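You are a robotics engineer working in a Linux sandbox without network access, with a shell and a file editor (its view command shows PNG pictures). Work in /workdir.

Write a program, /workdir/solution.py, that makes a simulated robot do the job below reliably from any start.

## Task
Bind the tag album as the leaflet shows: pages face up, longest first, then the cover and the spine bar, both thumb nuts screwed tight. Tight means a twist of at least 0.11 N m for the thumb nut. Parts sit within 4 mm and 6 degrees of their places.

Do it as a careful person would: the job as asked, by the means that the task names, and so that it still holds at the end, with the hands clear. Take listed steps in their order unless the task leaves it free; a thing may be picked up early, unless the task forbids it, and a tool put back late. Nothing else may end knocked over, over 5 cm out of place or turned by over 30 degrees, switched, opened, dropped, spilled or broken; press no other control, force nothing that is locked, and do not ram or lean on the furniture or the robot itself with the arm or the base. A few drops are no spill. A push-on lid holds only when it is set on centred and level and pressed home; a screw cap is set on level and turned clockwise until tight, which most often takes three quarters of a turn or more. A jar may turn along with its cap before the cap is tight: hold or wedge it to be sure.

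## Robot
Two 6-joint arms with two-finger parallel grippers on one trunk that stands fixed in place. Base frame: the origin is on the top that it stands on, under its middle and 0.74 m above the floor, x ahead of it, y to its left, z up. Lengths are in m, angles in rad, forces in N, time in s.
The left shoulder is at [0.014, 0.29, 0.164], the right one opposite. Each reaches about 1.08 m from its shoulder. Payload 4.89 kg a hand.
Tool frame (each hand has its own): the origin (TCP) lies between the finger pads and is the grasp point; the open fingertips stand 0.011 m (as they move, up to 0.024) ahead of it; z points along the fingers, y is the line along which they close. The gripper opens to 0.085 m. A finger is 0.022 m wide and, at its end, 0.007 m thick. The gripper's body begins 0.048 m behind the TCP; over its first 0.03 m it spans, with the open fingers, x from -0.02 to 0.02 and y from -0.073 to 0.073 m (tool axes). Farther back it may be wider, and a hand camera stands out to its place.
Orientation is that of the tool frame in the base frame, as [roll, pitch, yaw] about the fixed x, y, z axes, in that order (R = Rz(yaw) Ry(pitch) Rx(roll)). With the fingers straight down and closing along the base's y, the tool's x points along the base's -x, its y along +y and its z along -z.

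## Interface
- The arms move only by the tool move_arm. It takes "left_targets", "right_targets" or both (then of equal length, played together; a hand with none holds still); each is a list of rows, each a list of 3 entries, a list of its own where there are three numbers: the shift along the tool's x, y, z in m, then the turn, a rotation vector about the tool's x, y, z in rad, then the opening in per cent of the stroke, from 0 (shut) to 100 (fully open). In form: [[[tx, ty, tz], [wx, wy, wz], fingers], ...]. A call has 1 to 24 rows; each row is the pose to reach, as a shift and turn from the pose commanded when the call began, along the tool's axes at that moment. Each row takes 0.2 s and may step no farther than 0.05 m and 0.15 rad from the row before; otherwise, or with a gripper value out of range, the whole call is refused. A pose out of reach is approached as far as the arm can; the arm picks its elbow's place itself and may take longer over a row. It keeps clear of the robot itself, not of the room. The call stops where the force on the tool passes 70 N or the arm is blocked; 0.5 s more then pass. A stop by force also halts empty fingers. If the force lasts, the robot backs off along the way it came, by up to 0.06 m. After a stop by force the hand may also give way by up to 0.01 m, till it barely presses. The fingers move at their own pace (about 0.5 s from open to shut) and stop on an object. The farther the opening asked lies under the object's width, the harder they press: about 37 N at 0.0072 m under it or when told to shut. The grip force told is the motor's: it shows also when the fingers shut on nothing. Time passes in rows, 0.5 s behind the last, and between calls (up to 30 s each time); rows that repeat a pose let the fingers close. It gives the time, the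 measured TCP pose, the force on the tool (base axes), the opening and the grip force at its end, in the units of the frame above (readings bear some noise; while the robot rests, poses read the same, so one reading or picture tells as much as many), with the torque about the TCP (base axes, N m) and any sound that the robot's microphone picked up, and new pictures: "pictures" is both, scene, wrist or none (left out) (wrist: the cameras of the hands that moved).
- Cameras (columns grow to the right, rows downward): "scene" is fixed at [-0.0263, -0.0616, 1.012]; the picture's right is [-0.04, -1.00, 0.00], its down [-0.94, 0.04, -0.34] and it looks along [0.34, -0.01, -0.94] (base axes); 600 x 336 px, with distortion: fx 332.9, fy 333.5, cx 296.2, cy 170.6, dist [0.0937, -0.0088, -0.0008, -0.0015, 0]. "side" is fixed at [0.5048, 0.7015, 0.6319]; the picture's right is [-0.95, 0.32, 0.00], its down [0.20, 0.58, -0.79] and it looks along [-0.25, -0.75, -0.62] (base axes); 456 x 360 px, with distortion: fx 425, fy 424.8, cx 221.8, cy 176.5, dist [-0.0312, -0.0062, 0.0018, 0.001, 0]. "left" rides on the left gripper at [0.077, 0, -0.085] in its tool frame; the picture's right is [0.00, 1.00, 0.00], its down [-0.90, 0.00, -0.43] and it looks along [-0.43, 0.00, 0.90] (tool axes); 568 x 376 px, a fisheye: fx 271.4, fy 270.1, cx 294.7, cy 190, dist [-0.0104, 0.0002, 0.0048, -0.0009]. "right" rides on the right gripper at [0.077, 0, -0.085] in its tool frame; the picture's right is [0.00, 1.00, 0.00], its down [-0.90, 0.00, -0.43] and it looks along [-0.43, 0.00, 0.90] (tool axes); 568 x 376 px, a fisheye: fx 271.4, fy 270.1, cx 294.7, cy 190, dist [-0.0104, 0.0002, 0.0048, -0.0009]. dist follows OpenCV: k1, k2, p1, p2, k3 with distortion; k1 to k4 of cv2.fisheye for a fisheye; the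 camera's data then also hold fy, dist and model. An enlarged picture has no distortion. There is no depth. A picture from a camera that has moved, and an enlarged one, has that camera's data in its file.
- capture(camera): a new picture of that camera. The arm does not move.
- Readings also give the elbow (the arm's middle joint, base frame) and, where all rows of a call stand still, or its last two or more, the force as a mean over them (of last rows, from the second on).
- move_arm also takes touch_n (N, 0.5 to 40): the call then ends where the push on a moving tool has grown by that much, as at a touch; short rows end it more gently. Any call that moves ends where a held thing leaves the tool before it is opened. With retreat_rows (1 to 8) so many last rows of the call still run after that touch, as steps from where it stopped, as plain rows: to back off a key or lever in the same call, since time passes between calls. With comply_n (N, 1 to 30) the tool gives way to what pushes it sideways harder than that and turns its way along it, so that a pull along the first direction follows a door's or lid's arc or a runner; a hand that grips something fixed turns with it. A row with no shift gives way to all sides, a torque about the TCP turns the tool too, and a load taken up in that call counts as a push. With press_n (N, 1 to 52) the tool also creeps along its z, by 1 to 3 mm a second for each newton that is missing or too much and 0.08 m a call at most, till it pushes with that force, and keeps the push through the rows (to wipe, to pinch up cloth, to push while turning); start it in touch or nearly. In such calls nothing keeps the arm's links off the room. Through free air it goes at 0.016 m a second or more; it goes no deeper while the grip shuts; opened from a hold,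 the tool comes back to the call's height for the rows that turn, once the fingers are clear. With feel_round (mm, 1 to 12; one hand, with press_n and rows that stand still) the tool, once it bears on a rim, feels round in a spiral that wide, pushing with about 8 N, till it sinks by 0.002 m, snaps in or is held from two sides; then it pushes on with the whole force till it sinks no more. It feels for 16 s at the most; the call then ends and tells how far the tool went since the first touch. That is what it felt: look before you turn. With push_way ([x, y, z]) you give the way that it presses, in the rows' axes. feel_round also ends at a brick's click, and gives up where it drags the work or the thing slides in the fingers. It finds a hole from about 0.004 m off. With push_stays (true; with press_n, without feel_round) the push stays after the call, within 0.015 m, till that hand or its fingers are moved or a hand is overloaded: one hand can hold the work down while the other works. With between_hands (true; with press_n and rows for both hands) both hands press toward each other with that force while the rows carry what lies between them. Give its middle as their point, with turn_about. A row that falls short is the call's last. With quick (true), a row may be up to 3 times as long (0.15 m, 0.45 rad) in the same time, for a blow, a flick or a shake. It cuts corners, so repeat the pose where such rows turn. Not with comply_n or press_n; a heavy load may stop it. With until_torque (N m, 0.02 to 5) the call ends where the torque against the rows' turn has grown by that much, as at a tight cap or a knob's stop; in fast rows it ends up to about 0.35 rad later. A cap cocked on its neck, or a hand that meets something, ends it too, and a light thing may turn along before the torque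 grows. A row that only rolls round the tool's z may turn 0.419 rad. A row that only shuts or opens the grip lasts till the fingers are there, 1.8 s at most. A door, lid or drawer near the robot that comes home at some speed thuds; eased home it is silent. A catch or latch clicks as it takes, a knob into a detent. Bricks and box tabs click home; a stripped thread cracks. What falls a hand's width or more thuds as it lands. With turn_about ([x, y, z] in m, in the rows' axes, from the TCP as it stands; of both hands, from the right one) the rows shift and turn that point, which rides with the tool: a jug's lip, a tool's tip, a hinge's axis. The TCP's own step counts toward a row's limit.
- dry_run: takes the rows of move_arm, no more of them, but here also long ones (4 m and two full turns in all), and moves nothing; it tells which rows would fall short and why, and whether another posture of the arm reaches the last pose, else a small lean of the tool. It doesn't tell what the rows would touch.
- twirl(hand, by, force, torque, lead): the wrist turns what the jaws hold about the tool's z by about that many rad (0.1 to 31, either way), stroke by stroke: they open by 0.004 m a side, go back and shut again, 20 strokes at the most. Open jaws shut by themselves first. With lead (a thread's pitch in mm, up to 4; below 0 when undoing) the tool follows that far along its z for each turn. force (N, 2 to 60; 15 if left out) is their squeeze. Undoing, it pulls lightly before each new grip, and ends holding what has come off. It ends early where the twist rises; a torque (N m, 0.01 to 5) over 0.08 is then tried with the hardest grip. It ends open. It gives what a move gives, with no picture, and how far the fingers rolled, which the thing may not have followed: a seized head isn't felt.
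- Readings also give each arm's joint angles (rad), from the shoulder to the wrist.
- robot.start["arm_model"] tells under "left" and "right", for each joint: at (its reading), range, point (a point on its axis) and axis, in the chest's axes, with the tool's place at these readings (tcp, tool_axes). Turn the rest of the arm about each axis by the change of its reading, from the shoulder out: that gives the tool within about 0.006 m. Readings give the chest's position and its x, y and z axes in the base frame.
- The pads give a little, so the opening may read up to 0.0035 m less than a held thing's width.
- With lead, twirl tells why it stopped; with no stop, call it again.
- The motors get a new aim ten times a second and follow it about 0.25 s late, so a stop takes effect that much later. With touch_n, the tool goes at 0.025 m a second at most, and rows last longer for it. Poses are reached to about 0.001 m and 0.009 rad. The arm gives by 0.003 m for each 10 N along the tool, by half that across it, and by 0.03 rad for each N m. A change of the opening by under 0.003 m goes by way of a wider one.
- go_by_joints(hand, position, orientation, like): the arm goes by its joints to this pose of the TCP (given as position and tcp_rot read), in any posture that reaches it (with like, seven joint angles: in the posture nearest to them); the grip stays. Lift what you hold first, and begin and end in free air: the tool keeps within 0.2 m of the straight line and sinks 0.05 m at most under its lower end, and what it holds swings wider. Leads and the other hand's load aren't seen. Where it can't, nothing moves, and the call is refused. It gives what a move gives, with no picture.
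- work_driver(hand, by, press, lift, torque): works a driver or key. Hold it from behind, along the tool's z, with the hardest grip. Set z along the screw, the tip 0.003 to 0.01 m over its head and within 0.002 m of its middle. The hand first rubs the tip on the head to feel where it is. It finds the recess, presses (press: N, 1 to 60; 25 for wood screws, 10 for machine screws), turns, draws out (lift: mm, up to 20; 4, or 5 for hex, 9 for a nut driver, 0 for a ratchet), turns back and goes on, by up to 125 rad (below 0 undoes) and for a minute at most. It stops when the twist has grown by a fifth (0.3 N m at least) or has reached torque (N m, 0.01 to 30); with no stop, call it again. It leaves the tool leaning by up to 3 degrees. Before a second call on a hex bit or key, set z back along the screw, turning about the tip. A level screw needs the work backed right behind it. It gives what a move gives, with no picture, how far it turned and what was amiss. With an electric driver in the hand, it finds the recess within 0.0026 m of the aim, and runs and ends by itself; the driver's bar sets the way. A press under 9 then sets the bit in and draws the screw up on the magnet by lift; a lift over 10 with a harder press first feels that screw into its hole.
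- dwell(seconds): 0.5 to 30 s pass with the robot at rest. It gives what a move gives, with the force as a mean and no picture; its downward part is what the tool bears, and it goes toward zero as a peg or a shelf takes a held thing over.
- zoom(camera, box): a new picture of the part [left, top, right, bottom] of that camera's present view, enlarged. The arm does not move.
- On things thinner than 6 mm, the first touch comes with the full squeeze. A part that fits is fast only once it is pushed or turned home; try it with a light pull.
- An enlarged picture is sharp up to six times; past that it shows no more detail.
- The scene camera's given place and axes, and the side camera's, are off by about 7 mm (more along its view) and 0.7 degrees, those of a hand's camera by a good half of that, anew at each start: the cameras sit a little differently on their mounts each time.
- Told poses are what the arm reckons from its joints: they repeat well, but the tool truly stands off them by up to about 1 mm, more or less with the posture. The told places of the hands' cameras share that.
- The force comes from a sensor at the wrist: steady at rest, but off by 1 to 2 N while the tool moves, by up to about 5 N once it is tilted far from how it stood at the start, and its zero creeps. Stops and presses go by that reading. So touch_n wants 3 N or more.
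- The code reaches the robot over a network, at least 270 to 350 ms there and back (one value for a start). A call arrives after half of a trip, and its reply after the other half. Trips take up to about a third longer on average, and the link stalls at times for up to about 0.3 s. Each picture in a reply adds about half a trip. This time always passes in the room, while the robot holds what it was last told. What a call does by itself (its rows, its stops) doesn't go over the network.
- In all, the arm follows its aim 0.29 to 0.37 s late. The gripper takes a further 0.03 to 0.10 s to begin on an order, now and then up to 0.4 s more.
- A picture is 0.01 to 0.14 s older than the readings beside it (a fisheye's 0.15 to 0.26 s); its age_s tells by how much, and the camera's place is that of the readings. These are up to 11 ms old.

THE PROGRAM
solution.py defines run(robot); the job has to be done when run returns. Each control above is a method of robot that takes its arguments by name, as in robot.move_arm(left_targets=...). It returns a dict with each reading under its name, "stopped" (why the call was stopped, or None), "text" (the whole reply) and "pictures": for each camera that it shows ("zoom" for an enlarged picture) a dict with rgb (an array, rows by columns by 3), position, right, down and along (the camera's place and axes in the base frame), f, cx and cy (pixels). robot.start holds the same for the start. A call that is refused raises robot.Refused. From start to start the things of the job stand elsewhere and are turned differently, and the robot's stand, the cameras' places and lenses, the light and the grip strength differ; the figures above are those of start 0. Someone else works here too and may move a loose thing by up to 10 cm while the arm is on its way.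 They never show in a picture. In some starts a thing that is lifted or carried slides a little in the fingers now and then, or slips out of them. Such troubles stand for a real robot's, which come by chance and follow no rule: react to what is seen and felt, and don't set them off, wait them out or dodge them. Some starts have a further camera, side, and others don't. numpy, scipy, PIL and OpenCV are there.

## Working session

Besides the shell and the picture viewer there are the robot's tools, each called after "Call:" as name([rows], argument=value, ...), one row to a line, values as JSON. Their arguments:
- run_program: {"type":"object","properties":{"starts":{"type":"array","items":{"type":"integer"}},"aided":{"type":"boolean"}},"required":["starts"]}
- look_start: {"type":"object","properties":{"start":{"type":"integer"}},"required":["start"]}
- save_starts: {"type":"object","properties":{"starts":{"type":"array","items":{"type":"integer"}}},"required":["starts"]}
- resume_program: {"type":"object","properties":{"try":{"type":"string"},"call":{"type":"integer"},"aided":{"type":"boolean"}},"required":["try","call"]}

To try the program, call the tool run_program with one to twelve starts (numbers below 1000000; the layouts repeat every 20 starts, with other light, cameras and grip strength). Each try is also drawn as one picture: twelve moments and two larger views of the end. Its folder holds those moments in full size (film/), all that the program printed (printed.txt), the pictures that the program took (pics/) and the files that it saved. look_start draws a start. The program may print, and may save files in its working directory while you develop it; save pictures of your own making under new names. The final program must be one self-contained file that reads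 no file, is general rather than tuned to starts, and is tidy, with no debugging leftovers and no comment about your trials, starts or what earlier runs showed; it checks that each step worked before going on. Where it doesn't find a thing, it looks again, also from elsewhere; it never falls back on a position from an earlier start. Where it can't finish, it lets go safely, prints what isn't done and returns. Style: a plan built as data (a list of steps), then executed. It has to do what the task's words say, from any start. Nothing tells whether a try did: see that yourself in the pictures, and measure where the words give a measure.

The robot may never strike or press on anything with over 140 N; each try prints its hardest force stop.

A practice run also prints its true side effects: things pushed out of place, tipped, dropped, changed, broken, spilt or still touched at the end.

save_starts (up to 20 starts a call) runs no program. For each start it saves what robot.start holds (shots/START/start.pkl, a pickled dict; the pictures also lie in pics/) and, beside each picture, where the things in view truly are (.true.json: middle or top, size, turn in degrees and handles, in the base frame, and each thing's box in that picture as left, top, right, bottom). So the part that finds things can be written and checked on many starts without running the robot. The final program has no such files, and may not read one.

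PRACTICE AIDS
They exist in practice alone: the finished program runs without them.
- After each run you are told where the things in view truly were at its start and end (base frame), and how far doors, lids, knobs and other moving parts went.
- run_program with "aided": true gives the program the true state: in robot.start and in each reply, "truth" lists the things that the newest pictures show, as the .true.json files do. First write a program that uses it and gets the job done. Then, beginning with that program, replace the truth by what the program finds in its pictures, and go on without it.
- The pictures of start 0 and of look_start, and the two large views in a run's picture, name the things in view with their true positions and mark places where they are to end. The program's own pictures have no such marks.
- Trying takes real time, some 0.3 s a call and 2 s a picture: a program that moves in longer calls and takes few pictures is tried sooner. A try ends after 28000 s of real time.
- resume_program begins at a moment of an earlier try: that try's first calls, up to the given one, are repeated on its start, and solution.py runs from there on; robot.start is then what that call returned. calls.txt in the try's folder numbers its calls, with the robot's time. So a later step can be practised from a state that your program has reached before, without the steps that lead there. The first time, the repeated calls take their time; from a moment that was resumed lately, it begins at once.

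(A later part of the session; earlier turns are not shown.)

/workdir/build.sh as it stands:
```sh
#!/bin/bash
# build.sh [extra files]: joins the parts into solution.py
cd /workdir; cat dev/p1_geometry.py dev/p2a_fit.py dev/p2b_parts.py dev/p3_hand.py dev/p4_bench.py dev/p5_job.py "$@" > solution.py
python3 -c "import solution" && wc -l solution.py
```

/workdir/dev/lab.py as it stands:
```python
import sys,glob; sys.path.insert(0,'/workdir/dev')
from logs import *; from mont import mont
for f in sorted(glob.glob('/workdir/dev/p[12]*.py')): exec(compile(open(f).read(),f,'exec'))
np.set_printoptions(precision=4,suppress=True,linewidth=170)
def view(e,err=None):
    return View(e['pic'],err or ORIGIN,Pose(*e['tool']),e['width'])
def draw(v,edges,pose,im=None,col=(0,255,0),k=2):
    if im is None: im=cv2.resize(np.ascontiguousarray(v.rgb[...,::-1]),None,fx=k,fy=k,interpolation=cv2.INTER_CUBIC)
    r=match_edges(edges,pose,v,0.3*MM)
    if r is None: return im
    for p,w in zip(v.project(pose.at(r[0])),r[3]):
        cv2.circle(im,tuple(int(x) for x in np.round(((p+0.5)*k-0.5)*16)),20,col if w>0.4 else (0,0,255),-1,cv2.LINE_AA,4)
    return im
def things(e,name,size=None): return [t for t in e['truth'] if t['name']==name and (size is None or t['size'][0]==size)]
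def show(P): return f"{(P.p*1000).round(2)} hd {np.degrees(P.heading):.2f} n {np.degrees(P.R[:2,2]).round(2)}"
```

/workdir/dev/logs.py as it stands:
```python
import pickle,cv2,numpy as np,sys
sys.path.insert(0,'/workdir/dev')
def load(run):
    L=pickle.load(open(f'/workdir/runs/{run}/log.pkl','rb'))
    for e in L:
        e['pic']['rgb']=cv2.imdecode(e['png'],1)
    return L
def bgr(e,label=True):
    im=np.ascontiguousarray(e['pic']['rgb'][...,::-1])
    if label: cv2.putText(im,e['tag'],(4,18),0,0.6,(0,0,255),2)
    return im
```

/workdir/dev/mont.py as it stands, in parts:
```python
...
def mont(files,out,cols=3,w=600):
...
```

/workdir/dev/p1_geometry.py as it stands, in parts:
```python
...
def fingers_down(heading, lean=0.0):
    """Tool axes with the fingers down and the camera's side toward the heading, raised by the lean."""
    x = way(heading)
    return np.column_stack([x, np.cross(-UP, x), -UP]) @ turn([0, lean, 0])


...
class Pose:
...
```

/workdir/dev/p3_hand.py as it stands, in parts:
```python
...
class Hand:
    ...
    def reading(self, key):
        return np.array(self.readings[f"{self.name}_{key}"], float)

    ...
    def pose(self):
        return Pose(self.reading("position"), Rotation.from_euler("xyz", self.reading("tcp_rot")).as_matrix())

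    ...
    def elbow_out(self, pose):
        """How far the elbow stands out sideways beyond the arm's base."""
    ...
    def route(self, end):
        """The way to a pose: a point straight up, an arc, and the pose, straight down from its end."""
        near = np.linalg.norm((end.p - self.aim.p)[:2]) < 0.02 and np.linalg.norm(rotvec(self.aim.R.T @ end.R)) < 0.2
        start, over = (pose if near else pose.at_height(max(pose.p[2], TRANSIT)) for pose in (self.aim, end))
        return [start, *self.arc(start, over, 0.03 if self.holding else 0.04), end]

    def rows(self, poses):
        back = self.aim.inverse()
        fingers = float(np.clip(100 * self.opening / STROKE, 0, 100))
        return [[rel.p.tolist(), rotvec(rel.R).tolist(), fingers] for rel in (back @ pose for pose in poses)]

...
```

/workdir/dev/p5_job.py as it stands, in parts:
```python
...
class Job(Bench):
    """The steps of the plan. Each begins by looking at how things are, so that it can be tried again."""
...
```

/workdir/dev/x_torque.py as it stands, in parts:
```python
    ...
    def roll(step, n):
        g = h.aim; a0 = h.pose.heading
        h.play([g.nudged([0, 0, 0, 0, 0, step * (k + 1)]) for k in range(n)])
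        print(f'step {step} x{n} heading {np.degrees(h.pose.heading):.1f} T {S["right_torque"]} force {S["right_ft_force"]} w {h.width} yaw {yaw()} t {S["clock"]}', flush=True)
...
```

```bash
cd /workdir && grep -vE "view_album|carry|let_go" runs/016_start6/printed.txt | cut -c1-210 | sed -n 1,200p | awk 'NR<=20 || /trouble|done|STOP|SOUND|nut|press/' | head -150
```

```text
done: make room for one hand to work
   [43s #32] calib 6 [-4.6   4.24 -3.65] [0.1  0.03 0.21] misfit 0.08
done: calibrate the right hand's camera
   [52s #36] pic7 the bar None sup 0.41 
   [56s #39] pic8 the bar [245.3 144.5  19.2] hd -0.1 tilt 0.2 sup 0.93 err [ 0.3 -0.5 -1.8] true yaw 0.0 tilt 0
   [64s #45] note_nuts [[186.0, -12.0, 7.0], [157.0, 169.0, 7.0]]
done: find the parts
done: measure the back with the right hand
   [81s #54] change_hands left
   [116s #81] calib 6 [-3.84 -3.81 -7.04] [-0.31 -0.36 -0.63] misfit 0.07
done: calibrate the left hand's camera
done: measure the back with the left hand
   [127s #90] pic24 the 160 mm page [255.1 -53.   21.6] hd 90.3 tilt 0.4 sup 0.96 err [ 0.4 -1.1  1. ] true yaw -90.0 tilt 0
   [135s #95] grip tcp [ 256.  -121.2   31.2] hd 90.0 tilt 179.6 w 0.0559 F 19.0 held [68.3 -0.9  9.3] hd -0.2 tilt 179.9
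   [140s #98] pic25 the 160 mm page [325.4 167.   67. ] hd 90.2 tilt 0.2 sup 0.92 err [ 0.6 -0.2 -0. ] true yaw -90.0 tilt 0
   [146s #100] STOP move_arm stopped in row 11 (left hand): the force on the tool changed by as much as was asked; the commanded pose now l [0.3259 0.0996 0.034 ] w 0.0559
   [151s #104] pic26 the 160 mm page [325.7 167.2  18. ] hd 90.1 tilt 0.5 sup 0.90 err [ 0.8 -1.   0.6] true yaw -90.0 tilt 0
done: put page 1 on the posts
   [164s #109] change_hands right
   [167s #112] pic28 the 149 mm page [354.9 371.9  19.7] hd 89.9 tilt 0.1 sup 0.97 err [-0.3 -0.5 -1.2] true yaw -90.0 tilt 0
   [186s #122] STOP move_arm stopped in row 9 (right hand): the force on the tool changed by as much as was asked; the commanded pose now l [0.3256 0.1045 0.047 ] w 0.0559
done: put page 2 on the posts
   [215s #139] STOP move_arm stopped in row 9 (right hand): the force on the tool changed by as much as was asked; the commanded pose now l [0.3256 0.1087 0.0409] w 0.0555
done: put page 3 on the posts
   [242s #156] STOP move_arm stopped in row 8 (right hand): the force on the tool changed by as much as was asked; the commanded pose now l [0.3261 0.114  0.0445] w 0.0559
done: put page 4 on the posts
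   [270s #173] STOP move_arm stopped in row 7 (right hand): the force on the tool changed by as much as was asked; the commanded pose now l [0.3255 0.1188 0.049 ] w 0.0555
done: put page 5 on the posts
   [297s #190] STOP move_arm stopped in row 6 (right hand): the force on the tool changed by as much as was asked; the commanded pose now l [0.3255 0.1242 0.0524] w 0.0559
done: put page 6 on the posts
   [321s #207] STOP move_arm stopped in row 5 (right hand): the force on the tool changed by as much as was asked; the commanded pose now l [0.3258 0.1294 0.0567] w 0.0555
   [331s #213] STOP move_arm stopped in row 8 (right hand): the force on the tool changed by as much as was asked; the commanded pose now l [0.3256 0.1556 0.0725] w 0.0015
   [332s #214] press_home False
   [339s #218] STOP move_arm stopped in row 8 (right hand): the force on the tool changed by as much as was asked; the commanded pose now l [0.3254 0.1547 0.0725] w 0.0015
   [340s #219] press_home False
   [347s #223] STOP move_arm stopped in row 8 (right hand): the force on the tool changed by as much as was asked; the commanded pose now l [0.3254 0.1548 0.0725] w 0.0011
   [348s #224] press_home False
   [355s #228] STOP move_arm stopped in row 8 (right hand): the force on the tool changed by as much as was asked; the commanded pose now l [0.3258 0.1549 0.0726] w 0.0015
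   [357s #229] press_home False
   [364s #233] STOP move_arm stopped in row 8 (right hand): the force on the tool changed by as much as was asked; the commanded pose now l [0.3252 0.1552 0.0725] w 0.0019
   [365s #234] press_home False
   [372s #238] STOP move_arm stopped in row 8 (right hand): the force on the tool changed by as much as was asked; the commanded pose now l [0.3256 0.1551 0.0725] w 0.0015
   [373s #239] press_home False
trouble (put the cover on): the cover does not come to lie on its seat
   [382s #245] STOP move_arm stopped in row 8 (right hand): the force on the tool changed by as much as was asked; the commanded pose now l [0.3254 0.1545 0.0725] w 0.0019
   [383s #246] press_home False
   [390s #250] STOP move_arm stopped in row 8 (right hand): the force on the tool changed by as much as was asked; the commanded pose now l [0.3255 0.1547 0.0724] w 0.0015
   [391s #251] press_home False
   [398s #255] STOP move_arm stopped in row 8 (right hand): the force on the tool changed by as much as was asked; the commanded pose now l [0.3255 0.1554 0.0725] w 0.0019
   [399s #256] press_home False
   [406s #260] STOP move_arm stopped in row 8 (right hand): the force on the tool changed by as much as was asked; the commanded pose now l [0.3255 0.1547 0.0725] w 0.0019
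   [408s #261] press_home False
   [414s #265] STOP move_arm stopped in row 8 (right hand): the force on the tool changed by as much as was asked; the commanded pose now l [0.3251 0.155  0.0724] w 0.0033
   [416s #266] press_home False
done: put the cover on
trouble (put the spine bar on): the bar does not show in the fingers
   [446s #285] STOP move_arm stopped in row 12 (right hand): the force on the tool changed by as much as was asked; the commanded pose now  [0.2457 0.1446 0.0288] w 0.0559
trouble (put the spine bar on): the bar does not show in the fingers
   [485s #309] STOP move_arm stopped in row 12 (right hand): the force on the tool changed by as much as was asked; the commanded pose now  [0.2453 0.1449 0.0285] w 0.0559
   [519s #329] STOP move_arm stopped in row 4 (right hand): the force on the tool changed by as much as was asked; the commanded pose now l [0.3263 0.1676 0.0601] w 0.0559
   [530s #336] press_home True
done: put the spine bar on
   [534s #341] pic69 nut None sup 0.30 
   [538s #345] pic71 nut [184.4 -11.9  10.1] hd 5.4 tilt 32.1 sup 0.88 err [-0.6 -0.9  0.1] true yaw -40.0 tilt 33
   [547s #356] pic72 nut [184.3 -11.7  10.4] hd 5.4 tilt 32.3 sup 0.87 err [-0.7 -0.7  0.4] true yaw -40.0 tilt 33
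   [553s #359] STOP move_arm stopped in row 6 (right hand): the force on the tool changed by as much as was asked; the commanded pose now l [ 0.1924 -0.0153  0.0336] w 0.0285
   [564s #365] STOP move_arm stopped in row 8 (right hand): the force on the tool changed by as much as was asked; the commanded pose now l [ 0.3532 -0.1393  0.0369] w 0.0148
   [568s #367] stand_nut_up 
   [572s #371] pic74 nut None sup 0.29 
   [576s #375] pic76 nut [ 352.3 -116.7   13.5] hd -0.0 tilt 0.4 sup 0.80 err [-0.7 -1.7 -1.5] true yaw -64.0 tilt 0
   [581s #379] pic77 nut [ 352.3 -116.4   14.3] hd -0.0 tilt 0.5 sup 0.82 err [-0.7 -1.4 -0.7] true yaw -64.0 tilt 0
   [594s #387] pic78 nut [342.5 166.5  64.3] hd 30.3 tilt 1.3 sup 0.88 err [-0.5 -1.5 -0.7] true yaw -33.0 tilt 1
   [598s #389] STOP move_arm stopped in row 5 (right hand): the force on the tool changed by as much as was asked; the commanded pose now l [0.343  0.1675 0.0783] w 0.0178
   [600s #391] pic79 nut [343.2 167.6  65.4] hd 30.2 tilt 0.7 sup 0.87 err [-0.8 -1.4 -0.6] true yaw -33.0 tilt 0
   [604s #393] STOP move_arm stopped in row 6 (right hand): the force on the tool changed by as much as was asked; the commanded pose now l [0.3435 0.1666 0.0788] w 0.0181
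   [605s #395] pic80 nut [343.3 166.2  64.7] hd 30.2 tilt 1.7 sup 0.84 err [-0.7 -0.8 -0.3] true yaw -32.0 tilt 3
   [609s #397] STOP move_arm stopped in row 5 (right hand): the force on the tool changed by as much as was asked; the commanded pose now l [0.3432 0.1676 0.0819] w 0.0181
   [611s #399] pic81 nut [343.1 167.4  63.5] hd 30.1 tilt 1.3 sup 0.84 err [ 0.1 -1.6 -0.5] true yaw -31.0 tilt 2
   [614s #401] STOP move_arm stopped in row 3 (right hand): the force on the tool changed by as much as was asked; the commanded pose now l [0.3422 0.1667 0.0819] w 0.0181
   [616s #403] pic82 nut [343.2 166.8  63.1] hd 30.1 tilt 1.2 sup 0.85 err [-0.8 -1.2 -0.9] true yaw -31.0 tilt 2
   [619s #405] STOP move_arm stopped in row 4 (right hand): the force on the tool changed by as much as was asked; the commanded pose now l [0.3442 0.1668 0.0821] w 0.0181
   [621s #407] pic83 nut [344.2 165.8  63.3] hd 30.1 tilt 1.3 sup 0.85 err [-0.8 -1.2 -0.7] true yaw -31.0 tilt 2
   [624s #409] STOP move_arm stopped in row 3 (right hand): the force on the tool changed by as much as was asked; the commanded pose now l [0.3435 0.1654 0.0821] w 0.0181
   [626s #411] pic84 nut [343.  165.1  63.2] hd 30.1 tilt 1.3 sup 0.84 err [-1.  -0.9 -0.8] true yaw -31.0 tilt 2
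   [630s #413] STOP move_arm stopped in row 4 (right hand): the force on the tool changed by as much as was asked; the commanded pose now l [0.3434 0.1683 0.0819] w 0.0181
trouble (screw the first nut tight): the nut does not go onto its post
   [634s #417] STOP move_arm stopped in row 4 (right hand): the held thing left the tool; the commanded pose is now the measured one [0.3563 0.1162 0.0851] w 0.0107
   [644s #426] pic88 nut [351.2 164.   61.2] hd 87.3 tilt 1.7 sup 0.86 err [ 0.2 -1.  -0.8] true yaw -55.0 tilt 2
   [644s #427] pic89 nut [351.2 164.   61.1] hd 87.3 tilt 1.7 sup 0.86 err [ 0.2 -1.  -0.9] true yaw -55.0 tilt 2
   [709s #431] pic90 nut [351.5 164.7  59.9] hd 87.3 tilt 0.8 sup 0.85 err [-0.5 -1.3 -0.1] true yaw 111.0 tilt 2
   [771s #434] pic91 nut None sup 0.46 
   [775s #438] pic93 nut [355.2 163.9  57.5] hd 87.3 tilt 2.3 sup 0.86 err [ 0.2 -1.1 -0.5] true yaw -82.0 tilt 2
   [815s #441] STOP twirl the twist at the wrist rose to the torque asked for [0.3574 0.1656 0.0772] w 0.0274
   [815s #442] pic94 nut None sup 0.33 
   [820s #446] pic96 nut None sup 0.33 
   [824s #449] pic98 nut None sup 0.36 
   [827s #452] pic100 nut None sup 0.36 
trouble (screw the first nut tight): the nut is not on its post
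   [836s #459] pic104 nut [359.1 164.2  56.1] hd 83.8 tilt 1.8 sup 0.80 err [ 0.1 -0.8 -1.9] true yaw -55.0 tilt 2
   [836s #460] pic105 nut [359.1 164.2  56.2] hd 83.8 tilt 1.8 sup 0.80 err [ 0.1 -0.8 -1.8] true yaw -55.0 tilt 2
   [862s #463] STOP twirl the twist at the wrist rose to the torque asked for [0.3588 0.1646 0.0767] w 0.0281
   [862s #464] pic106 nut [358.8 164.   57. ] hd 83.8 tilt 2.7 sup 0.79 err [-0.2 -1.  -1. ] true yaw -55.0 tilt 2
   [889s #466] STOP twirl the twist at the wrist rose to the torque asked for [0.3588 0.1638 0.077 ] w 0.0274
   [889s #467] pic107 nut [359.4 164.   56.4] hd 83.8 tilt 2.8 sup 0.81 err [ 0.4 -1.  -1.6] true yaw -50.0 tilt 2
   [916s #469] STOP twirl the twist at the wrist rose to the torque asked for [0.3591 0.164  0.0763] w 0.0274
   [916s #470] pic108 nut [359.3 164.2  56.9] hd 83.8 tilt 2.8 sup 0.80 err [-0.7 -0.8 -1.1] true yaw -55.0 tilt 2
   [941s #472] STOP twirl the twist at the wrist rose to the torque asked for [0.3595 0.1642 0.0773] w 0.0266
   [941s #473] pic109 nut [359.5 164.3  56.7] hd 83.8 tilt 2.7 sup 0.79 err [-0.5 -0.7 -1.3] true yaw -52.0 tilt 2
   [968s #475] STOP twirl the twist at the wrist rose to the torque asked for [0.3591 0.1643 0.0766] w 0.0274
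   [968s #476] pic110 nut [359.7 164.2  56.8] hd 83.8 tilt 2.8 sup 0.80 err [-0.3 -0.8 -1.2] true yaw -57.0 tilt 2
   [993s #478] STOP twirl the twist at the wrist rose to the torque asked for [0.3597 0.165  0.0774] w 0.0281
   [993s #479] pic111 nut [359.7 164.1  57.1] hd 83.8 tilt 2.6 sup 0.79 err [-0.3 -0.9 -0.9] true yaw -57.0 tilt 2
   [1019s #481] STOP twirl the twist at the wrist rose to the torque asked for [0.3604 0.1644 0.077 ] w 0.0266
   [1019s #482] pic112 nut [360.3 164.1  56.9] hd 83.8 tilt 2.7 sup 0.79 err [-0.7 -0.9 -1.1] true yaw -57.0 tilt 2
   [1046s #484] STOP twirl the twist at the wrist rose to the torque asked for [0.3606 0.1645 0.0778] w 0.0274
trouble (screw the first nut tight): the nut does not get tight
   [1055s #491] pic115 nut [360.9 163.6  56.7] hd 83.8 tilt 2.0 sup 0.84 err [-0.1 -1.4 -1.3] true yaw -59.0 tilt 2
   [1055s #492] pic116 nut [360.9 163.6  56.7] hd 83.8 tilt 2.0 sup 0.85 err [-0.1 -1.4 -1.3] true yaw -59.0 tilt 2
   [1081s #495] STOP twirl the twist at the wrist rose to the torque asked for [0.3608 0.164  0.0769] w 0.0281
   [1081s #496] pic117 nut [361.  163.7  57.1] hd 83.8 tilt 2.5 sup 0.79 err [-0.  -1.3 -0.9] true yaw -59.0 tilt 2
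   [1107s #498] STOP twirl the twist at the wrist rose to the torque asked for [0.3606 0.1638 0.0769] w 0.0281
   [1107s #499] pic118 nut [360.8 163.9  57.2] hd 83.8 tilt 2.5 sup 0.79 err [-0.2 -1.1 -0.8] true yaw -59.0 tilt 2
   [1132s #501] STOP twirl the twist at the wrist rose to the torque asked for [0.3605 0.164  0.0771] w 0.0266
   [1132s #502] pic119 nut [360.7 163.9  57.3] hd 83.8 tilt 2.6 sup 0.79 err [-0.3 -1.1 -0.7] true yaw -59.0 tilt 2
```

```bash
cd /workdir && cut -c1-200 runs/016_start6/printed.txt | sed 's/the force on the tool changed by as much as was asked; the commanded pose now l*i*/TOUCH/' | awk '/\[(29[0-9]|3[0-4][0-9]|41[0-9]|4[2-9][0-9]|5[0-3][0-9]|5[89][0-9]|60[0-9]|63[0-9]|64[0-9])s/' 
```

```text
   [292s #187] carry tcp [325.  123.2  77.8] hd 89.8 tilt 179.7
   [292s #188] pic41 the 110 mm page [324.9 165.6  69.4] hd 89.9 tilt 0.9 sup 0.88 err [-0.2 -1.2 -1.6] true yaw -90.0 tilt 1
   [297s #190] STOP move_arm stopped in row 6 (right hand): TOUCH [0.3255 0.1242 0.0524] w 0.0559
   [299s #191] let_go tcp [325.5 124.2  52.6] hd 89.8 tilt 179.5 held [42.4 -0.2  8.4] hd -0.1 tilt 179.4
   [302s #194] view_album back [325.3 166.5  12.8] hd 89.9 tilt 0.0 sup 0.96
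   [302s #194] pic42 the 110 mm page [325.7 166.9  36.4] hd 89.7 tilt 0.2 sup 0.89 err [-0.5 -1.  -1.6] true yaw -90.0 tilt 0
   [305s #197] pic43 the cover [439.8 131.7  19.3] hd 89.8 tilt 0.3 sup 0.93 err [-0.3 -1.1 -1.5] true yaw -90.0 tilt 0
   [313s #202] grip tcp [439.4  94.4  28.7] hd 89.9 tilt 179.6 w 0.0555 F 18.9 held [37.3  0.3  9.1] hd 0.1 tilt 179.9
   [316s #204] carry tcp [325.2 129.2  77.5] hd 89.9 tilt 179.9
   [316s #205] pic44 the cover [325.3 166.6  68.9] hd 89.9 tilt 0.6 sup 0.88 err [-0.9 -1.2 -1.3] true yaw -90.0 tilt 1
   [321s #207] STOP move_arm stopped in row 5 (right hand): TOUCH [0.3258 0.1294 0.0567] w 0.0555
   [323s #208] let_go tcp [325.8 129.4  56.7] hd 89.9 tilt 179.4 held [37.3  0.   8.7] hd 0.0 tilt 179.5
   [326s #211] view_album back [325.2 166.6  12.8] hd 89.9 tilt 0.0 sup 0.90
   [326s #211] pic45 the cover [325.8 166.9  47.8] hd 89.8 tilt 4.6 sup 0.90 err [-0.4 -0.6 -1.2] true yaw -90.0 tilt 5
   [331s #213] STOP move_arm stopped in row 8 (right hand): TOUCH [0.3256 0.1556 0.0725] w 0.0015
   [332s #214] press_home False
   [334s #216] view_album back [325.5 166.7  12.8] hd 89.8 tilt 0.0 sup 0.90
   [334s #216] pic46 the cover [326.  167.   47.7] hd 89.8 tilt 4.6 sup 0.90 err [-0.1 -0.5 -1.3] true yaw -90.0 tilt 5
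   [339s #218] STOP move_arm stopped in row 8 (right hand): TOUCH [0.3254 0.1547 0.0725] w 0.0015
   [340s #219] press_home False
   [342s #221] view_album back [325.3 166.5  12.8] hd 89.9 tilt 0.0 sup 0.91
   [342s #221] pic47 the cover [325.8 166.9  47.6] hd 89.9 tilt 4.6 sup 0.90 err [-0.3 -0.6 -1.4] true yaw -90.0 tilt 5
   [347s #223] STOP move_arm stopped in row 8 (right hand): TOUCH [0.3254 0.1548 0.0725] w 0.0011
   [348s #224] press_home False
   [414s #265] STOP move_arm stopped in row 8 (right hand): TOUCH [0.3251 0.155  0.0724] w 0.0033
   [416s #266] press_home False
   [417s #268] view_album back [325.3 167.   12.9] hd 89.9 tilt 0.0 sup 0.86
   [417s #268] pic57 the cover [325.8 167.   40.3] hd 91.4 tilt 0.4 sup 0.91 err [-0.2 -0.8 -1.4] true yaw -88.0 tilt 0
   [422s #271] pic58 the bar [245.  144.   19.5] hd 0.0 tilt 1.3 sup 0.96 err [-0.  -1.  -1.5] true yaw 0.0 tilt 0
   [430s #276] grip tcp [245.7 143.5  28.8] hd -179.9 tilt 178.7 w 0.0559 F 21.7 held [0.5 0.5 9.3] hd -179.9 tilt 179.8
   [435s #278] carry tcp [325.4 166.5  77.8] hd 90.1 tilt 179.7
   [435s #279] pic59 the bar None sup 0.70 
   [435s #282] choose: tried 3 [245.8 144.1  28.5] hd -180.0 tilt 179.8
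   [442s #284] carry tcp [245.6 144.5  67.8] hd 179.9 tilt 179.6
   [446s #285] STOP move_arm stopped in row 12 (right hand): TOUCH [0.2457 0.1446 0.0288] w 0.0559
   [448s #286] let_go tcp [245.6 144.6  28.8] hd 179.8 tilt 179.6 held [0.5 0.5 9.3] hd 0.1 tilt 179.8
   [449s #287] put_plate_back 
   [457s #292] view_album back [325.6 167.   12.9] hd 89.5 tilt 0.0 sup 0.89
   [462s #295] pic61 the bar [245.5 143.5  19.7] hd -179.9 tilt 1.2 sup 0.96 err [ 0.4 -1.5 -1.3] true yaw 0.0 tilt 0
   [470s #300] grip tcp [245.5 143.4  28.7] hd 179.9 tilt 178.7 w 0.0559 F 21.8 held [-0.2  0.1  9. ] hd -0.2 tilt 179.8
   [475s #302] carry tcp [325.6 167.3  77.5] hd 89.3 tilt 179.7
   [475s #303] pic62 the bar None sup 0.69 
   [475s #306] choose: tried 3 [245.2 144.4  28.2] hd 179.7 tilt 179.8
   [482s #308] carry tcp [245.6 144.8  66.9] hd 179.6 tilt 179.9
   [485s #309] STOP move_arm stopped in row 12 (right hand): TOUCH [0.2453 0.1449 0.0285] w 0.0559
   [487s #310] let_go tcp [245.2 144.9  28.5] hd 179.6 tilt 179.9 held [-0.2  0.1  9. ] hd -0.2 tilt 179.8
   [489s #311] put_plate_back 
   [497s #316] view_album back [325.3 166.8  12.9] hd 89.9 tilt 0.0 sup 0.88
   [502s #319] pic64 the bar [245.1 144.   19.7] hd -0.1 tilt 1.3 sup 0.96 err [ 0.1 -1.  -1.3] true yaw 0.0 tilt 0
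   [509s #324] grip tcp [245.4 143.7  28.9] hd 179.8 tilt 178.4 w 0.0559 F 21.5 held [0.  0.3 9.2] hd 179.9 tilt 179.6
   [514s #326] carry tcp [325.  166.2  77.6] hd 90.0 tilt 179.5
   [514s #327] pic65 the bar [324.8 164.4  65.6] hd 90.0 tilt 1.3 sup 0.85 err [-0.2 -2.5 -2.4] true yaw -90.0 tilt 2
   [519s #329] STOP move_arm stopped in row 4 (right hand): TOUCH [0.3263 0.1676 0.0601] w 0.0559
   [521s #330] let_go tcp [326.3 167.6  60.1] hd 89.1 tilt 179.5 held [-0.5 -0.3 10.6] hd -0.5 tilt 179.6
   [524s #333] view_album back [325.5 167.1  12.9] hd 89.9 tilt 0.0 sup 0.84
   [524s #333] pic66 the bar [325.1 167.2  43.3] hd -90.7 tilt 5.3 sup 0.87 err [ 0.2 -0.9 -2.7] true yaw -90.0 tilt 0
   [530s #336] press_home True
   [531s #338] view_album back [325.5 167.   12.9] hd 89.9 tilt 0.0 sup 0.86
   [531s #338] pic67 the bar [325.1 167.1  43.4] hd 89.3 tilt 4.6 sup 0.88 err [ 0.1 -1.1 -2.6] true yaw -90.0 tilt 0
   [534s #340] view_album back [325.4 166.9  12.9] hd 89.9 tilt 0.0 sup 0.84
   [534s #341] pic69 nut None sup 0.30 
   [534s #341] check_post None
   [538s #345] pic71 nut [184.4 -11.9  10.1] hd 5.4 tilt 32.1 sup 0.88 err [-0.6 -0.9  0.1] true yaw -40.0 tilt 33
   [538s #353] choose: tried 8 [190.5 -15.3  29.3] hd 150.5 tilt 159.9
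   [581s #379] pic77 nut [ 352.3 -116.4   14.3] hd -0.0 tilt 0.5 sup 0.82 err [-0.7 -1.4 -0.7] true yaw -64.0 tilt 0
   [589s #383] grip tcp [ 352.4 -116.6   34.8] hd 59.8 tilt 179.8 w 0.0178 F 18.7 held [ 0.1 -0.2 20.5] hd 59.8 tilt 179.4
   [594s #386] carry tcp [342.5 167.1  84.5] hd 90.1 tilt 179.8
   [594s #387] pic78 nut [342.5 166.5  64.3] hd 30.3 tilt 1.3 sup 0.88 err [-0.5 -1.5 -0.7] true yaw -33.0 tilt 1
   [598s #389] STOP move_arm stopped in row 5 (right hand): TOUCH [0.343  0.1675 0.0783] w 0.0178
   [600s #391] pic79 nut [343.2 167.6  65.4] hd 30.2 tilt 0.7 sup 0.87 err [-0.8 -1.4 -0.6] true yaw -33.0 tilt 0
   [604s #393] STOP move_arm stopped in row 6 (right hand): TOUCH [0.3435 0.1666 0.0788] w 0.0181
   [605s #395] pic80 nut [343.3 166.2  64.7] hd 30.2 tilt 1.7 sup 0.84 err [-0.7 -0.8 -0.3] true yaw -32.0 tilt 3
   [609s #397] STOP move_arm stopped in row 5 (right hand): TOUCH [0.3432 0.1676 0.0819] w 0.0181
   [630s #413] STOP move_arm stopped in row 4 (right hand): TOUCH [0.3434 0.1683 0.0819] w 0.0181
   [634s #417] STOP move_arm stopped in row 4 (right hand): the held thing left the tool; the commanded pose is now the measured one [0.3563 0.1162 0.0851] w 0.0107
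   [636s #418] let_go tcp [356.2 116.3  85. ] hd 89.9 tilt 179.8 held [-0.1 -0.2 20.2] hd 59.8 tilt 178.9
   [639s #421] view_album back [325.2 166.8  12.9] hd 89.9 tilt 0.0 sup 0.18
   [639s #421] pic85 the cover [333.4 164.9  45.3] hd 87.3 tilt 1.5 sup 0.79 err [-0.4 -0.8 -0.8] true yaw -93.0 tilt 2
   [642s #423] view_album back [333.4 164.9  12.9] hd 87.3 tilt 0.0 sup 0.51
   [644s #425] view_album back [333.4 164.9  12.9] hd 87.3 tilt 0.0 sup 0.49
   [644s #426] pic88 nut [351.2 164.   61.2] hd 87.3 tilt 1.7 sup 0.86 err [ 0.2 -1.  -0.8] true yaw -55.0 tilt 2
   [644s #426] check_post [351.2 164.   61.2] hd 87.3 tilt 1.7
   [644s #427] pic89 nut [351.2 164.   61.1] hd 87.3 tilt 1.7 sup 0.86 err [ 0.2 -1.  -0.9] true yaw -55.0 tilt 2
```

View /workdir/runs/016_start6/film.png

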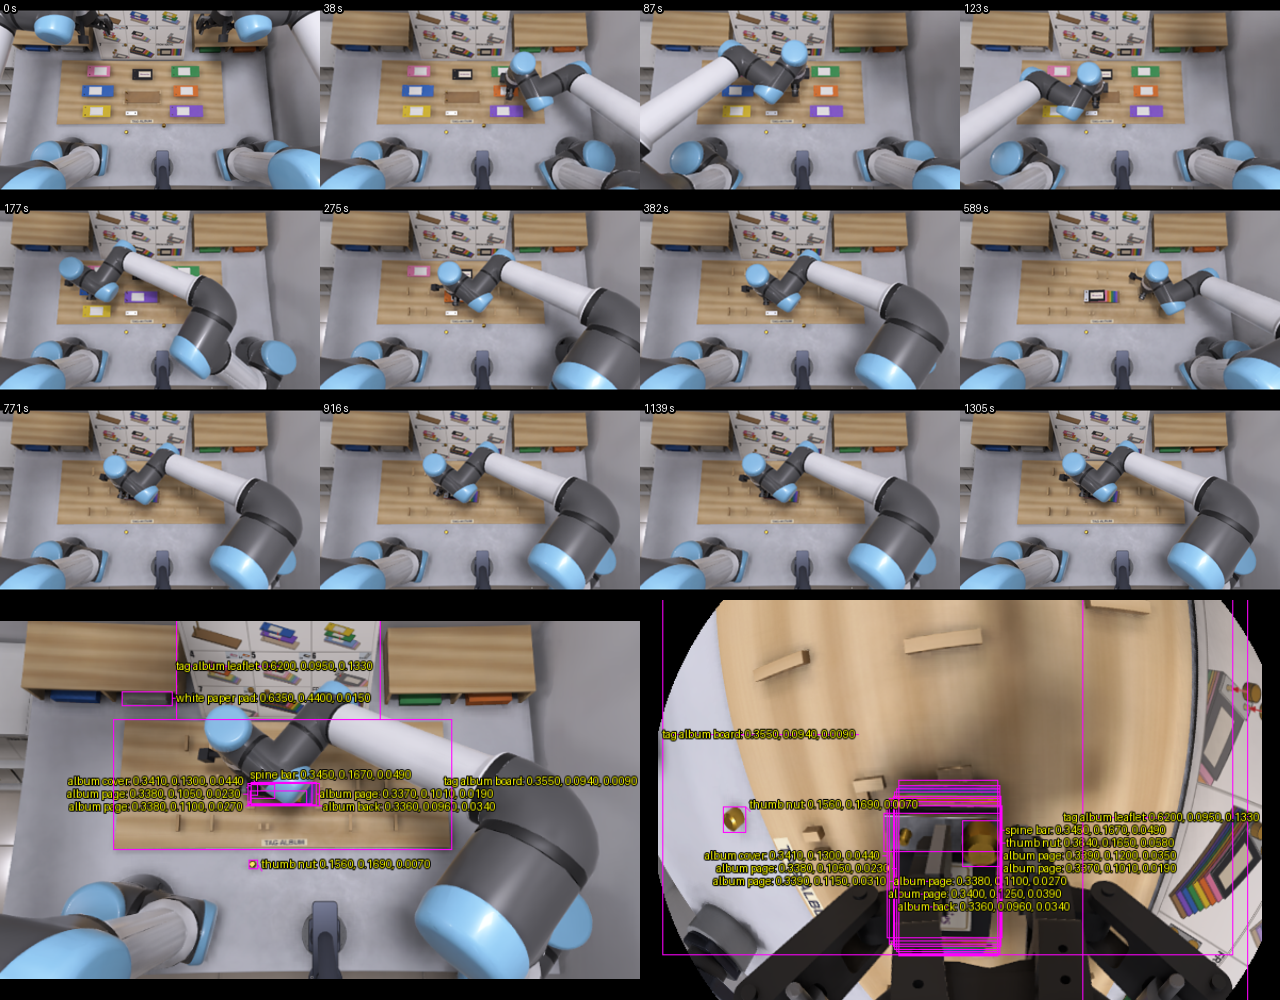

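```bash
cd /workdir && cat > /tmp/t2.py <<'E'
exec(open('dev/lab.py').read())
L=load('016_start6')
for i in list(range(78,87)):
    e=L[i]
    print(e['tag'][:40],(e['tool'][0]*1000).round(1),[(t['centre'],t['yaw'],t['tilt']) for t in things(e,'album back')],[(t['centre'],t['tilt']) for t in things(e,'thumb nut') if t['centre'][2]>0.03])
mont([bgr(L[i]) for i in (45,57,59,78,79,81)],'/tmp/m.png',3,520)
E
python3 /tmp/t2.py; for s in 1 10 17; do echo == $s; grep -E "trouble|SOUND|left the tool|change_hands|press_home|wrench|choose|None sup|calib" runs/016_start$s/printed.txt | cut -c1-150; done
```

```text
78 fasten/set_nut_on/thread_nut [342.5 167.1  84.5] [([0.326, 0.095, 0.031], -90.0, 0)] [([0.343, 0.168, 0.065], 1)]
79 fasten/set_nut_on/thread_nut [343.3 167.9  85.8] [([0.326, 0.096, 0.031], -90.0, 0)] [([0.344, 0.169, 0.066], 0)]
80 fasten/set_nut_on/thread_nut [343.4 166.4  84.8] [([0.326, 0.096, 0.035], -90.0, 3)] [([0.344, 0.167, 0.065], 3)]
81 fasten/set_nut_on/thread_nut [343.4 167.6  83.7] [([0.326, 0.097, 0.035], -90.0, 2)] [([0.343, 0.169, 0.064], 2)]
82 fasten/set_nut_on/thread_nut [343.4 166.7  83.2] [([0.326, 0.096, 0.034], -90.0, 2)] [([0.344, 0.168, 0.064], 2)]
83 fasten/set_nut_on/thread_nut [344.1 165.9  83.5] [([0.326, 0.095, 0.034], -91.0, 2)] [([0.345, 0.167, 0.064], 2)]
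84 fasten/set_nut_on/thread_nut [343.3 165.1  83.4] [([0.325, 0.094, 0.034], -90.0, 2)] [([0.344, 0.166, 0.064], 2)]
85 locate_album/g/view_album [325.1 112.2  94.7] [([0.329, 0.094, 0.034], -93.0, 2)] [([0.351, 0.165, 0.062], 2)]
86 locate_album/g/view_album [331.2 110.3  94.7] [([0.329, 0.094, 0.034], -93.0, 2)] [([0.351, 0.165, 0.062], 2)]
== 1
   [37s #27] calib 6 [ 1.56 -1.    3.98] [-0.49  0.32  0.17] misfit 0.07
done: calibrate the right hand's camera
   [45s #31] pic7 the bar None sup 0.56 
   [73s #49] change_hands left
   [111s #79] calib 6 [  2.89   1.48 -11.18] [-0.13  0.01  0.35] misfit 0.08
done: calibrate the left hand's camera
   [158s #108] change_hands right
   [332s #221] pic47 the bar None sup 0.65 
trouble (put the spine bar on): the bar does not show in the fingers
   [332s #224] choose: tried 3 [245.  146.   29.6] hd -179.9 tilt 179.8
   [386s #254] press_home True
   [390s #259] pic54 nut None sup 0.29 
   [403s #264] change_hands left
   [609s #309] wrench 0.180 readings [(0.01, 0.1), (0.0, 0.0), (0.0, 0.1), (0.0, 25.8), (0.2, 25.8), (0.16, 25.7), (0.13, 25.6), (0.09, 25.6), (0.18, 
   [613s #313] pic67 nut None sup 0.30 
   [658s #341] change_hands right
   [832s #362] wrench 0.160 readings [(0.05, 0.2), (0.05, 25.7), (0.18, 25.3), (0.14, 25.6), (0.1, 25.7), (0.21, 25.8), (0.23, 26.0), (0.14, 25.4), (0
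   [854s #378] wrench 0.170 readings [(0.05, 0.0), (0.04, 0.0), (0.04, 0.0), (0.04, 0.0), (0.04, 25.8), (0.21, 25.5), (0.15, 25.1), (0.1, 25.7), (0.27
== 10
   [36s #27] calib 6 [ 1.31 -0.91  0.48] [ 0.26 -0.08 -0.05] misfit 0.05
done: calibrate the right hand's camera
   [44s #31] pic7 the bar None sup 0.56 
   [72s #49] change_hands left
   [100s #71] calib 6 [-2.86 -0.11  2.38] [-0.    0.02 -0.19] misfit 0.12
done: calibrate the left hand's camera
   [147s #99] change_hands right
   [339s #221] press_home True
   [342s #226] pic51 nut None sup 0.26 
   [542s #269] wrench 0.165 readings [(0.01, 0.2), (0.01, 25.0), (0.11, 24.8), (0.04, 25.1), (0.01, 24.5), (0.17, 25.3), (0.08, 24.6), (0.05, 24.9), (
   [545s #273] pic62 nut None sup 0.29 
   [548s #280] choose: tried 3 [182.2 174.6  28.6] hd 175.2 tilt 180.0
   [578s #297] pic67 nut None sup 0.29 
   [777s #337] wrench 0.170 readings [(0.01, 0.0), (0.01, 0.0), (0.02, 0.0), (0.01, 0.1), (0.01, 0.0), (-0.01, 24.8), (0.15, 24.8), (0.19, 24.8), (0.1
   [803s #356] wrench 0.155 readings [(0.03, 0.0), (0.03, 24.5), (0.13, 24.6), (0.07, 24.6), (0.16, 25.4), (0.22, 24.9), (0.13, 24.6), (0.07, 24.6), (
== 17
   [42s #32] calib 6 [-3.54 -0.88 -3.88] [0.02 0.04 0.67] misfit 0.06
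done: calibrate the right hand's camera
   [51s #36] pic7 the bar None sup 0.73 
   [78s #54] change_hands left
   [108s #78] calib 6 [ 2.13 -3.47 -6.52] [0.22 0.12 0.16] misfit 0.08
done: calibrate the left hand's camera
   [156s #106] change_hands right
   [249s #162] change_hands left
   [357s #233] press_home True
   [361s #238] pic52 nut None sup 0.27 
   [396s #260] pic57 nut None sup 0.26 
   [570s #303] wrench 0.005 readings [(-0.02, 0.0), (-0.03, 42.2), (-0.02, 42.8), (0.0, 43.1), (-0.02, 42.4), (-0.01, 42.9), (-0.02, 42.6), (-0.03, 43
   [606s #314] wrench 0.185 readings [(-0.02, 0.1), (-0.02, 0.1), (-0.03, 0.0), (-0.04, 0.1), (-0.03, 0.0), (-0.03, 42.8), (0.06, 43.0), (0.15, 42.8),
   [609s #318] pic69 nut None sup 0.29 
   [622s #323] change_hands right
   [626s #329] choose: tried 2 [99.4 58.1 25.9] hd 164.3 tilt 139.9
   [656s #346] pic75 nut None sup 0.28 
   [853s #386] wrench 0.220 readings [(-0.03, 0.1), (-0.03, 0.0), (-0.01, 0.1), (-0.03, 0.0), (-0.03, 0.1), (-0.04, 42.6), (0.13, 43.3), (0.19, 42.7),
   [875s #402] wrench 0.255 readings [(-0.01, 0.1), (-0.03, 0.0), (-0.02, 0.1), (-0.01, 0.2), (-0.03, 42.8), (0.05, 42.4), (0.13, 42.3), (0.24, 42.0),
```

View /tmp/m.png

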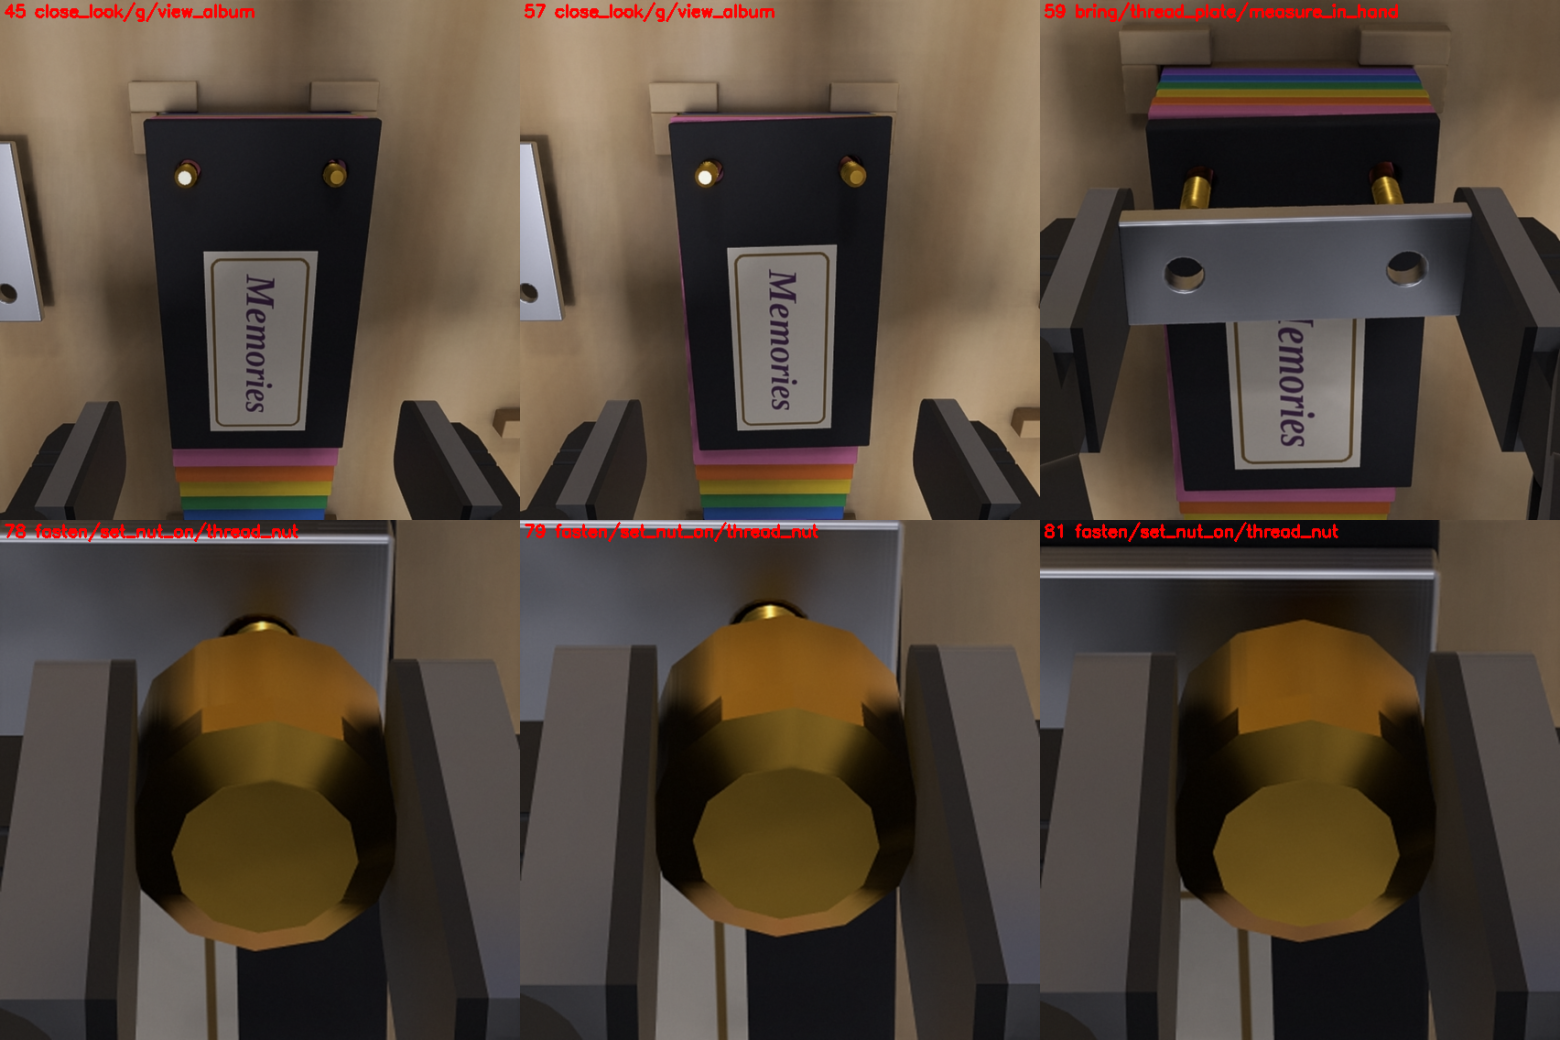

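```bash
cd /workdir && cat dev/x_torque.py | head -12; cat > dev/x_stuck.py <<'E'

def run(robot):
    np.set_printoptions(precision=3, suppress=True, linewidth=200)
    print(list(robot.start))
    robot.start.setdefault('arm_model', {n: {'point': [[0.014, s*0.29, 0]]} for n, s in (('left', 1), ('right', -1))})
    job = Job(robot); h = job.hand
    print(h.pose.p, np.degrees(h.pose.heading), np.degrees(h.pose.tilt), h.reading('joint angles'), h.base)
    end = Pose(np.array([0.36, -0.2, 0.2]), fingers_down(np.pi/2))
    path = h.route(end)
    samples = [path[0], *path[-3:0:-(len(path) // 12 + 1)][::-1], *path[-2:]]
    for s in samples: print(s.p, round(np.degrees(s.heading)), round(np.degrees(s.tilt)), round(h.roll(s), 2), round(h.elbow_out(s), 3))
    print(robot.dry_run(right_targets=h.rows(samples))['text'])
    print(robot.dry_run(right_targets=h.rows(path[:24]))['text'])
E
./build.sh dev/x_stuck.py
```

```text
# ======== experiment ========
def run(robot):
    S = dict(robot.start)
    if 'arm_model' not in S:
        robot.start['arm_model'] = {'right': {'point': [[0.014, -0.29, 0]]}}
    h = Hand(robot, 'right', S)
    P = np.array([0.342, 0.168, 0.053])
    def yaw():
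        h.look([P], 0.01)
        t = min([t for t in S['truth'] if t['name'] == 'thumb nut'], key=lambda t: np.linalg.norm(np.array(t['centre']) - P))
1562 solution.py
```

Call:
resume_program(try="016_start0", call=32)

```text
start 0: the program ran to its end; ended at 45 s after 2 calls; force stops 0; side effects: none; picture: runs/017_start0/film.png
truly, at the start (base frame, m): album page middle [0.205, -0.17, 0.019], turned -90.0 degrees; album page middle [0.305, 0.26, 0.019], turned -90.0 degrees; album page middle [0.405, -0.17, 0.019], turned -90.0 degrees; album page middle [0.205, 0.26, 0.019], turned -90.0 degrees; album page middle [0.305, -0.17, 0.019], turned -90.0 degrees; album page middle [0.405, 0.26, 0.019], turned -90.0 degrees; album cover middle [0.39, 0.045, 0.019], turned -90.0 degrees; spine bar middle [0.195, 0.095, 0.019], turned 0.0 degrees; thumb nut middle [0.057, 0.08, 0.007], turned 95.0 degrees; thumb nut middle [0.221, -0.05, 0.015], turned 7.0 degrees; tag album leaflet middle [0.57, 0.045, 0.133], turned -90.0 degrees; orange paper pad middle [0.585, -0.47, 0.013], turned -89.0 degrees; green paper pad middle [0.585, -0.3, 0.008], turned -89.0 degrees; white paper pad middle [0.585, 0.39, 0.015], turned -91.0 degrees; tag album board middle [0.305, 0.045, 0.009], turned -90.0 degrees; album back middle [0.275, 0.045, 0.031], turned -90.0 degrees
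truly, at the end (base frame, m): album page middle [0.205, -0.17, 0.019], turned -90.0 degrees; album page middle [0.305, 0.26, 0.019], turned -90.0 degrees; album page middle [0.405, -0.17, 0.019], turned -90.0 degrees; album page middle [0.205, 0.26, 0.019], turned -90.0 degrees; album page middle [0.305, -0.17, 0.019], turned -90.0 degrees; album page middle [0.405, 0.26, 0.019], turned -90.0 degrees; album cover middle [0.39, 0.045, 0.019], turned -90.0 degrees; spine bar middle [0.195, 0.095, 0.019], turned 0.0 degrees; thumb nut middle [0.057, 0.08, 0.007], turned 95.0 degrees; thumb nut middle [0.221, -0.05, 0.015], turned 7.0 degrees; tag album board middle [0.305, 0.045, 0.009], turned -90.0 degrees; album back middle [0.275, 0.045, 0.031], turned -90.0 degrees; tag album leaflet middle [0.567, 0.045, 0.133], turned -90.0 degrees; green paper pad middle [0.585, -0.3, 0.008], turned -89.0 degrees; white paper pad middle [0.585, 0.39, 0.015], turned -91.0 degrees
['stopped', 'text', 'clock', 'left_position', 'left_tcp_rot', 'left_ft_force', 'left_torque', 'left_width', 'left_gripper_force', 'left_joint angles', 'left_elbow', 'right_position', 'right_tcp_rot', 'right_ft_force', 'right_torque', 'right_width', 'right_gripper_force', 'right_joint angles', 'right_elbow', 'chest position', 'chest axes', '3.12 times; it has an f, cx and cy of its own', 'pictures', 'arm_model']
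[0.392 0.034 0.096] -84.79775367936183 157.1962558210437 [ 0.826  0.457  0.     1.646  1.829  1.862 -0.796] [ 0.06 -0.42]
[0.392 0.034 0.096] -85 157 3.98 -0.138
[0.393 0.024 0.1  ] -92 158 3.87 -0.128
[ 0.395 -0.005  0.112] -115 161 3.55 -0.1
[ 0.395 -0.034  0.124] -136 163 3.23 -0.072
[ 0.393 -0.062  0.136] -157 166 2.91 -0.046
[ 0.39  -0.089  0.148] -177 169 2.6 -0.022
[ 0.386 -0.116  0.16 ] 161 171 2.29 -0.002
[ 0.38  -0.142  0.172] 140 174 1.99 0.015
[ 0.372 -0.168  0.184] 119 176 1.69 0.027
[ 0.363 -0.192  0.196] 97 179 1.4 0.032
[ 0.36 -0.2   0.2 ] 90 180 1.3 0.032
[ 0.36 -0.2   0.2 ] 90 180 1.3 0.032
right hand would fall short: row 11, 12 (row 11: joint 6 at its end (1 is at the shoulder); short by 0.003 m and 1.274 rad; another posture of the arm reaches the last pose)
every row is in reach
```

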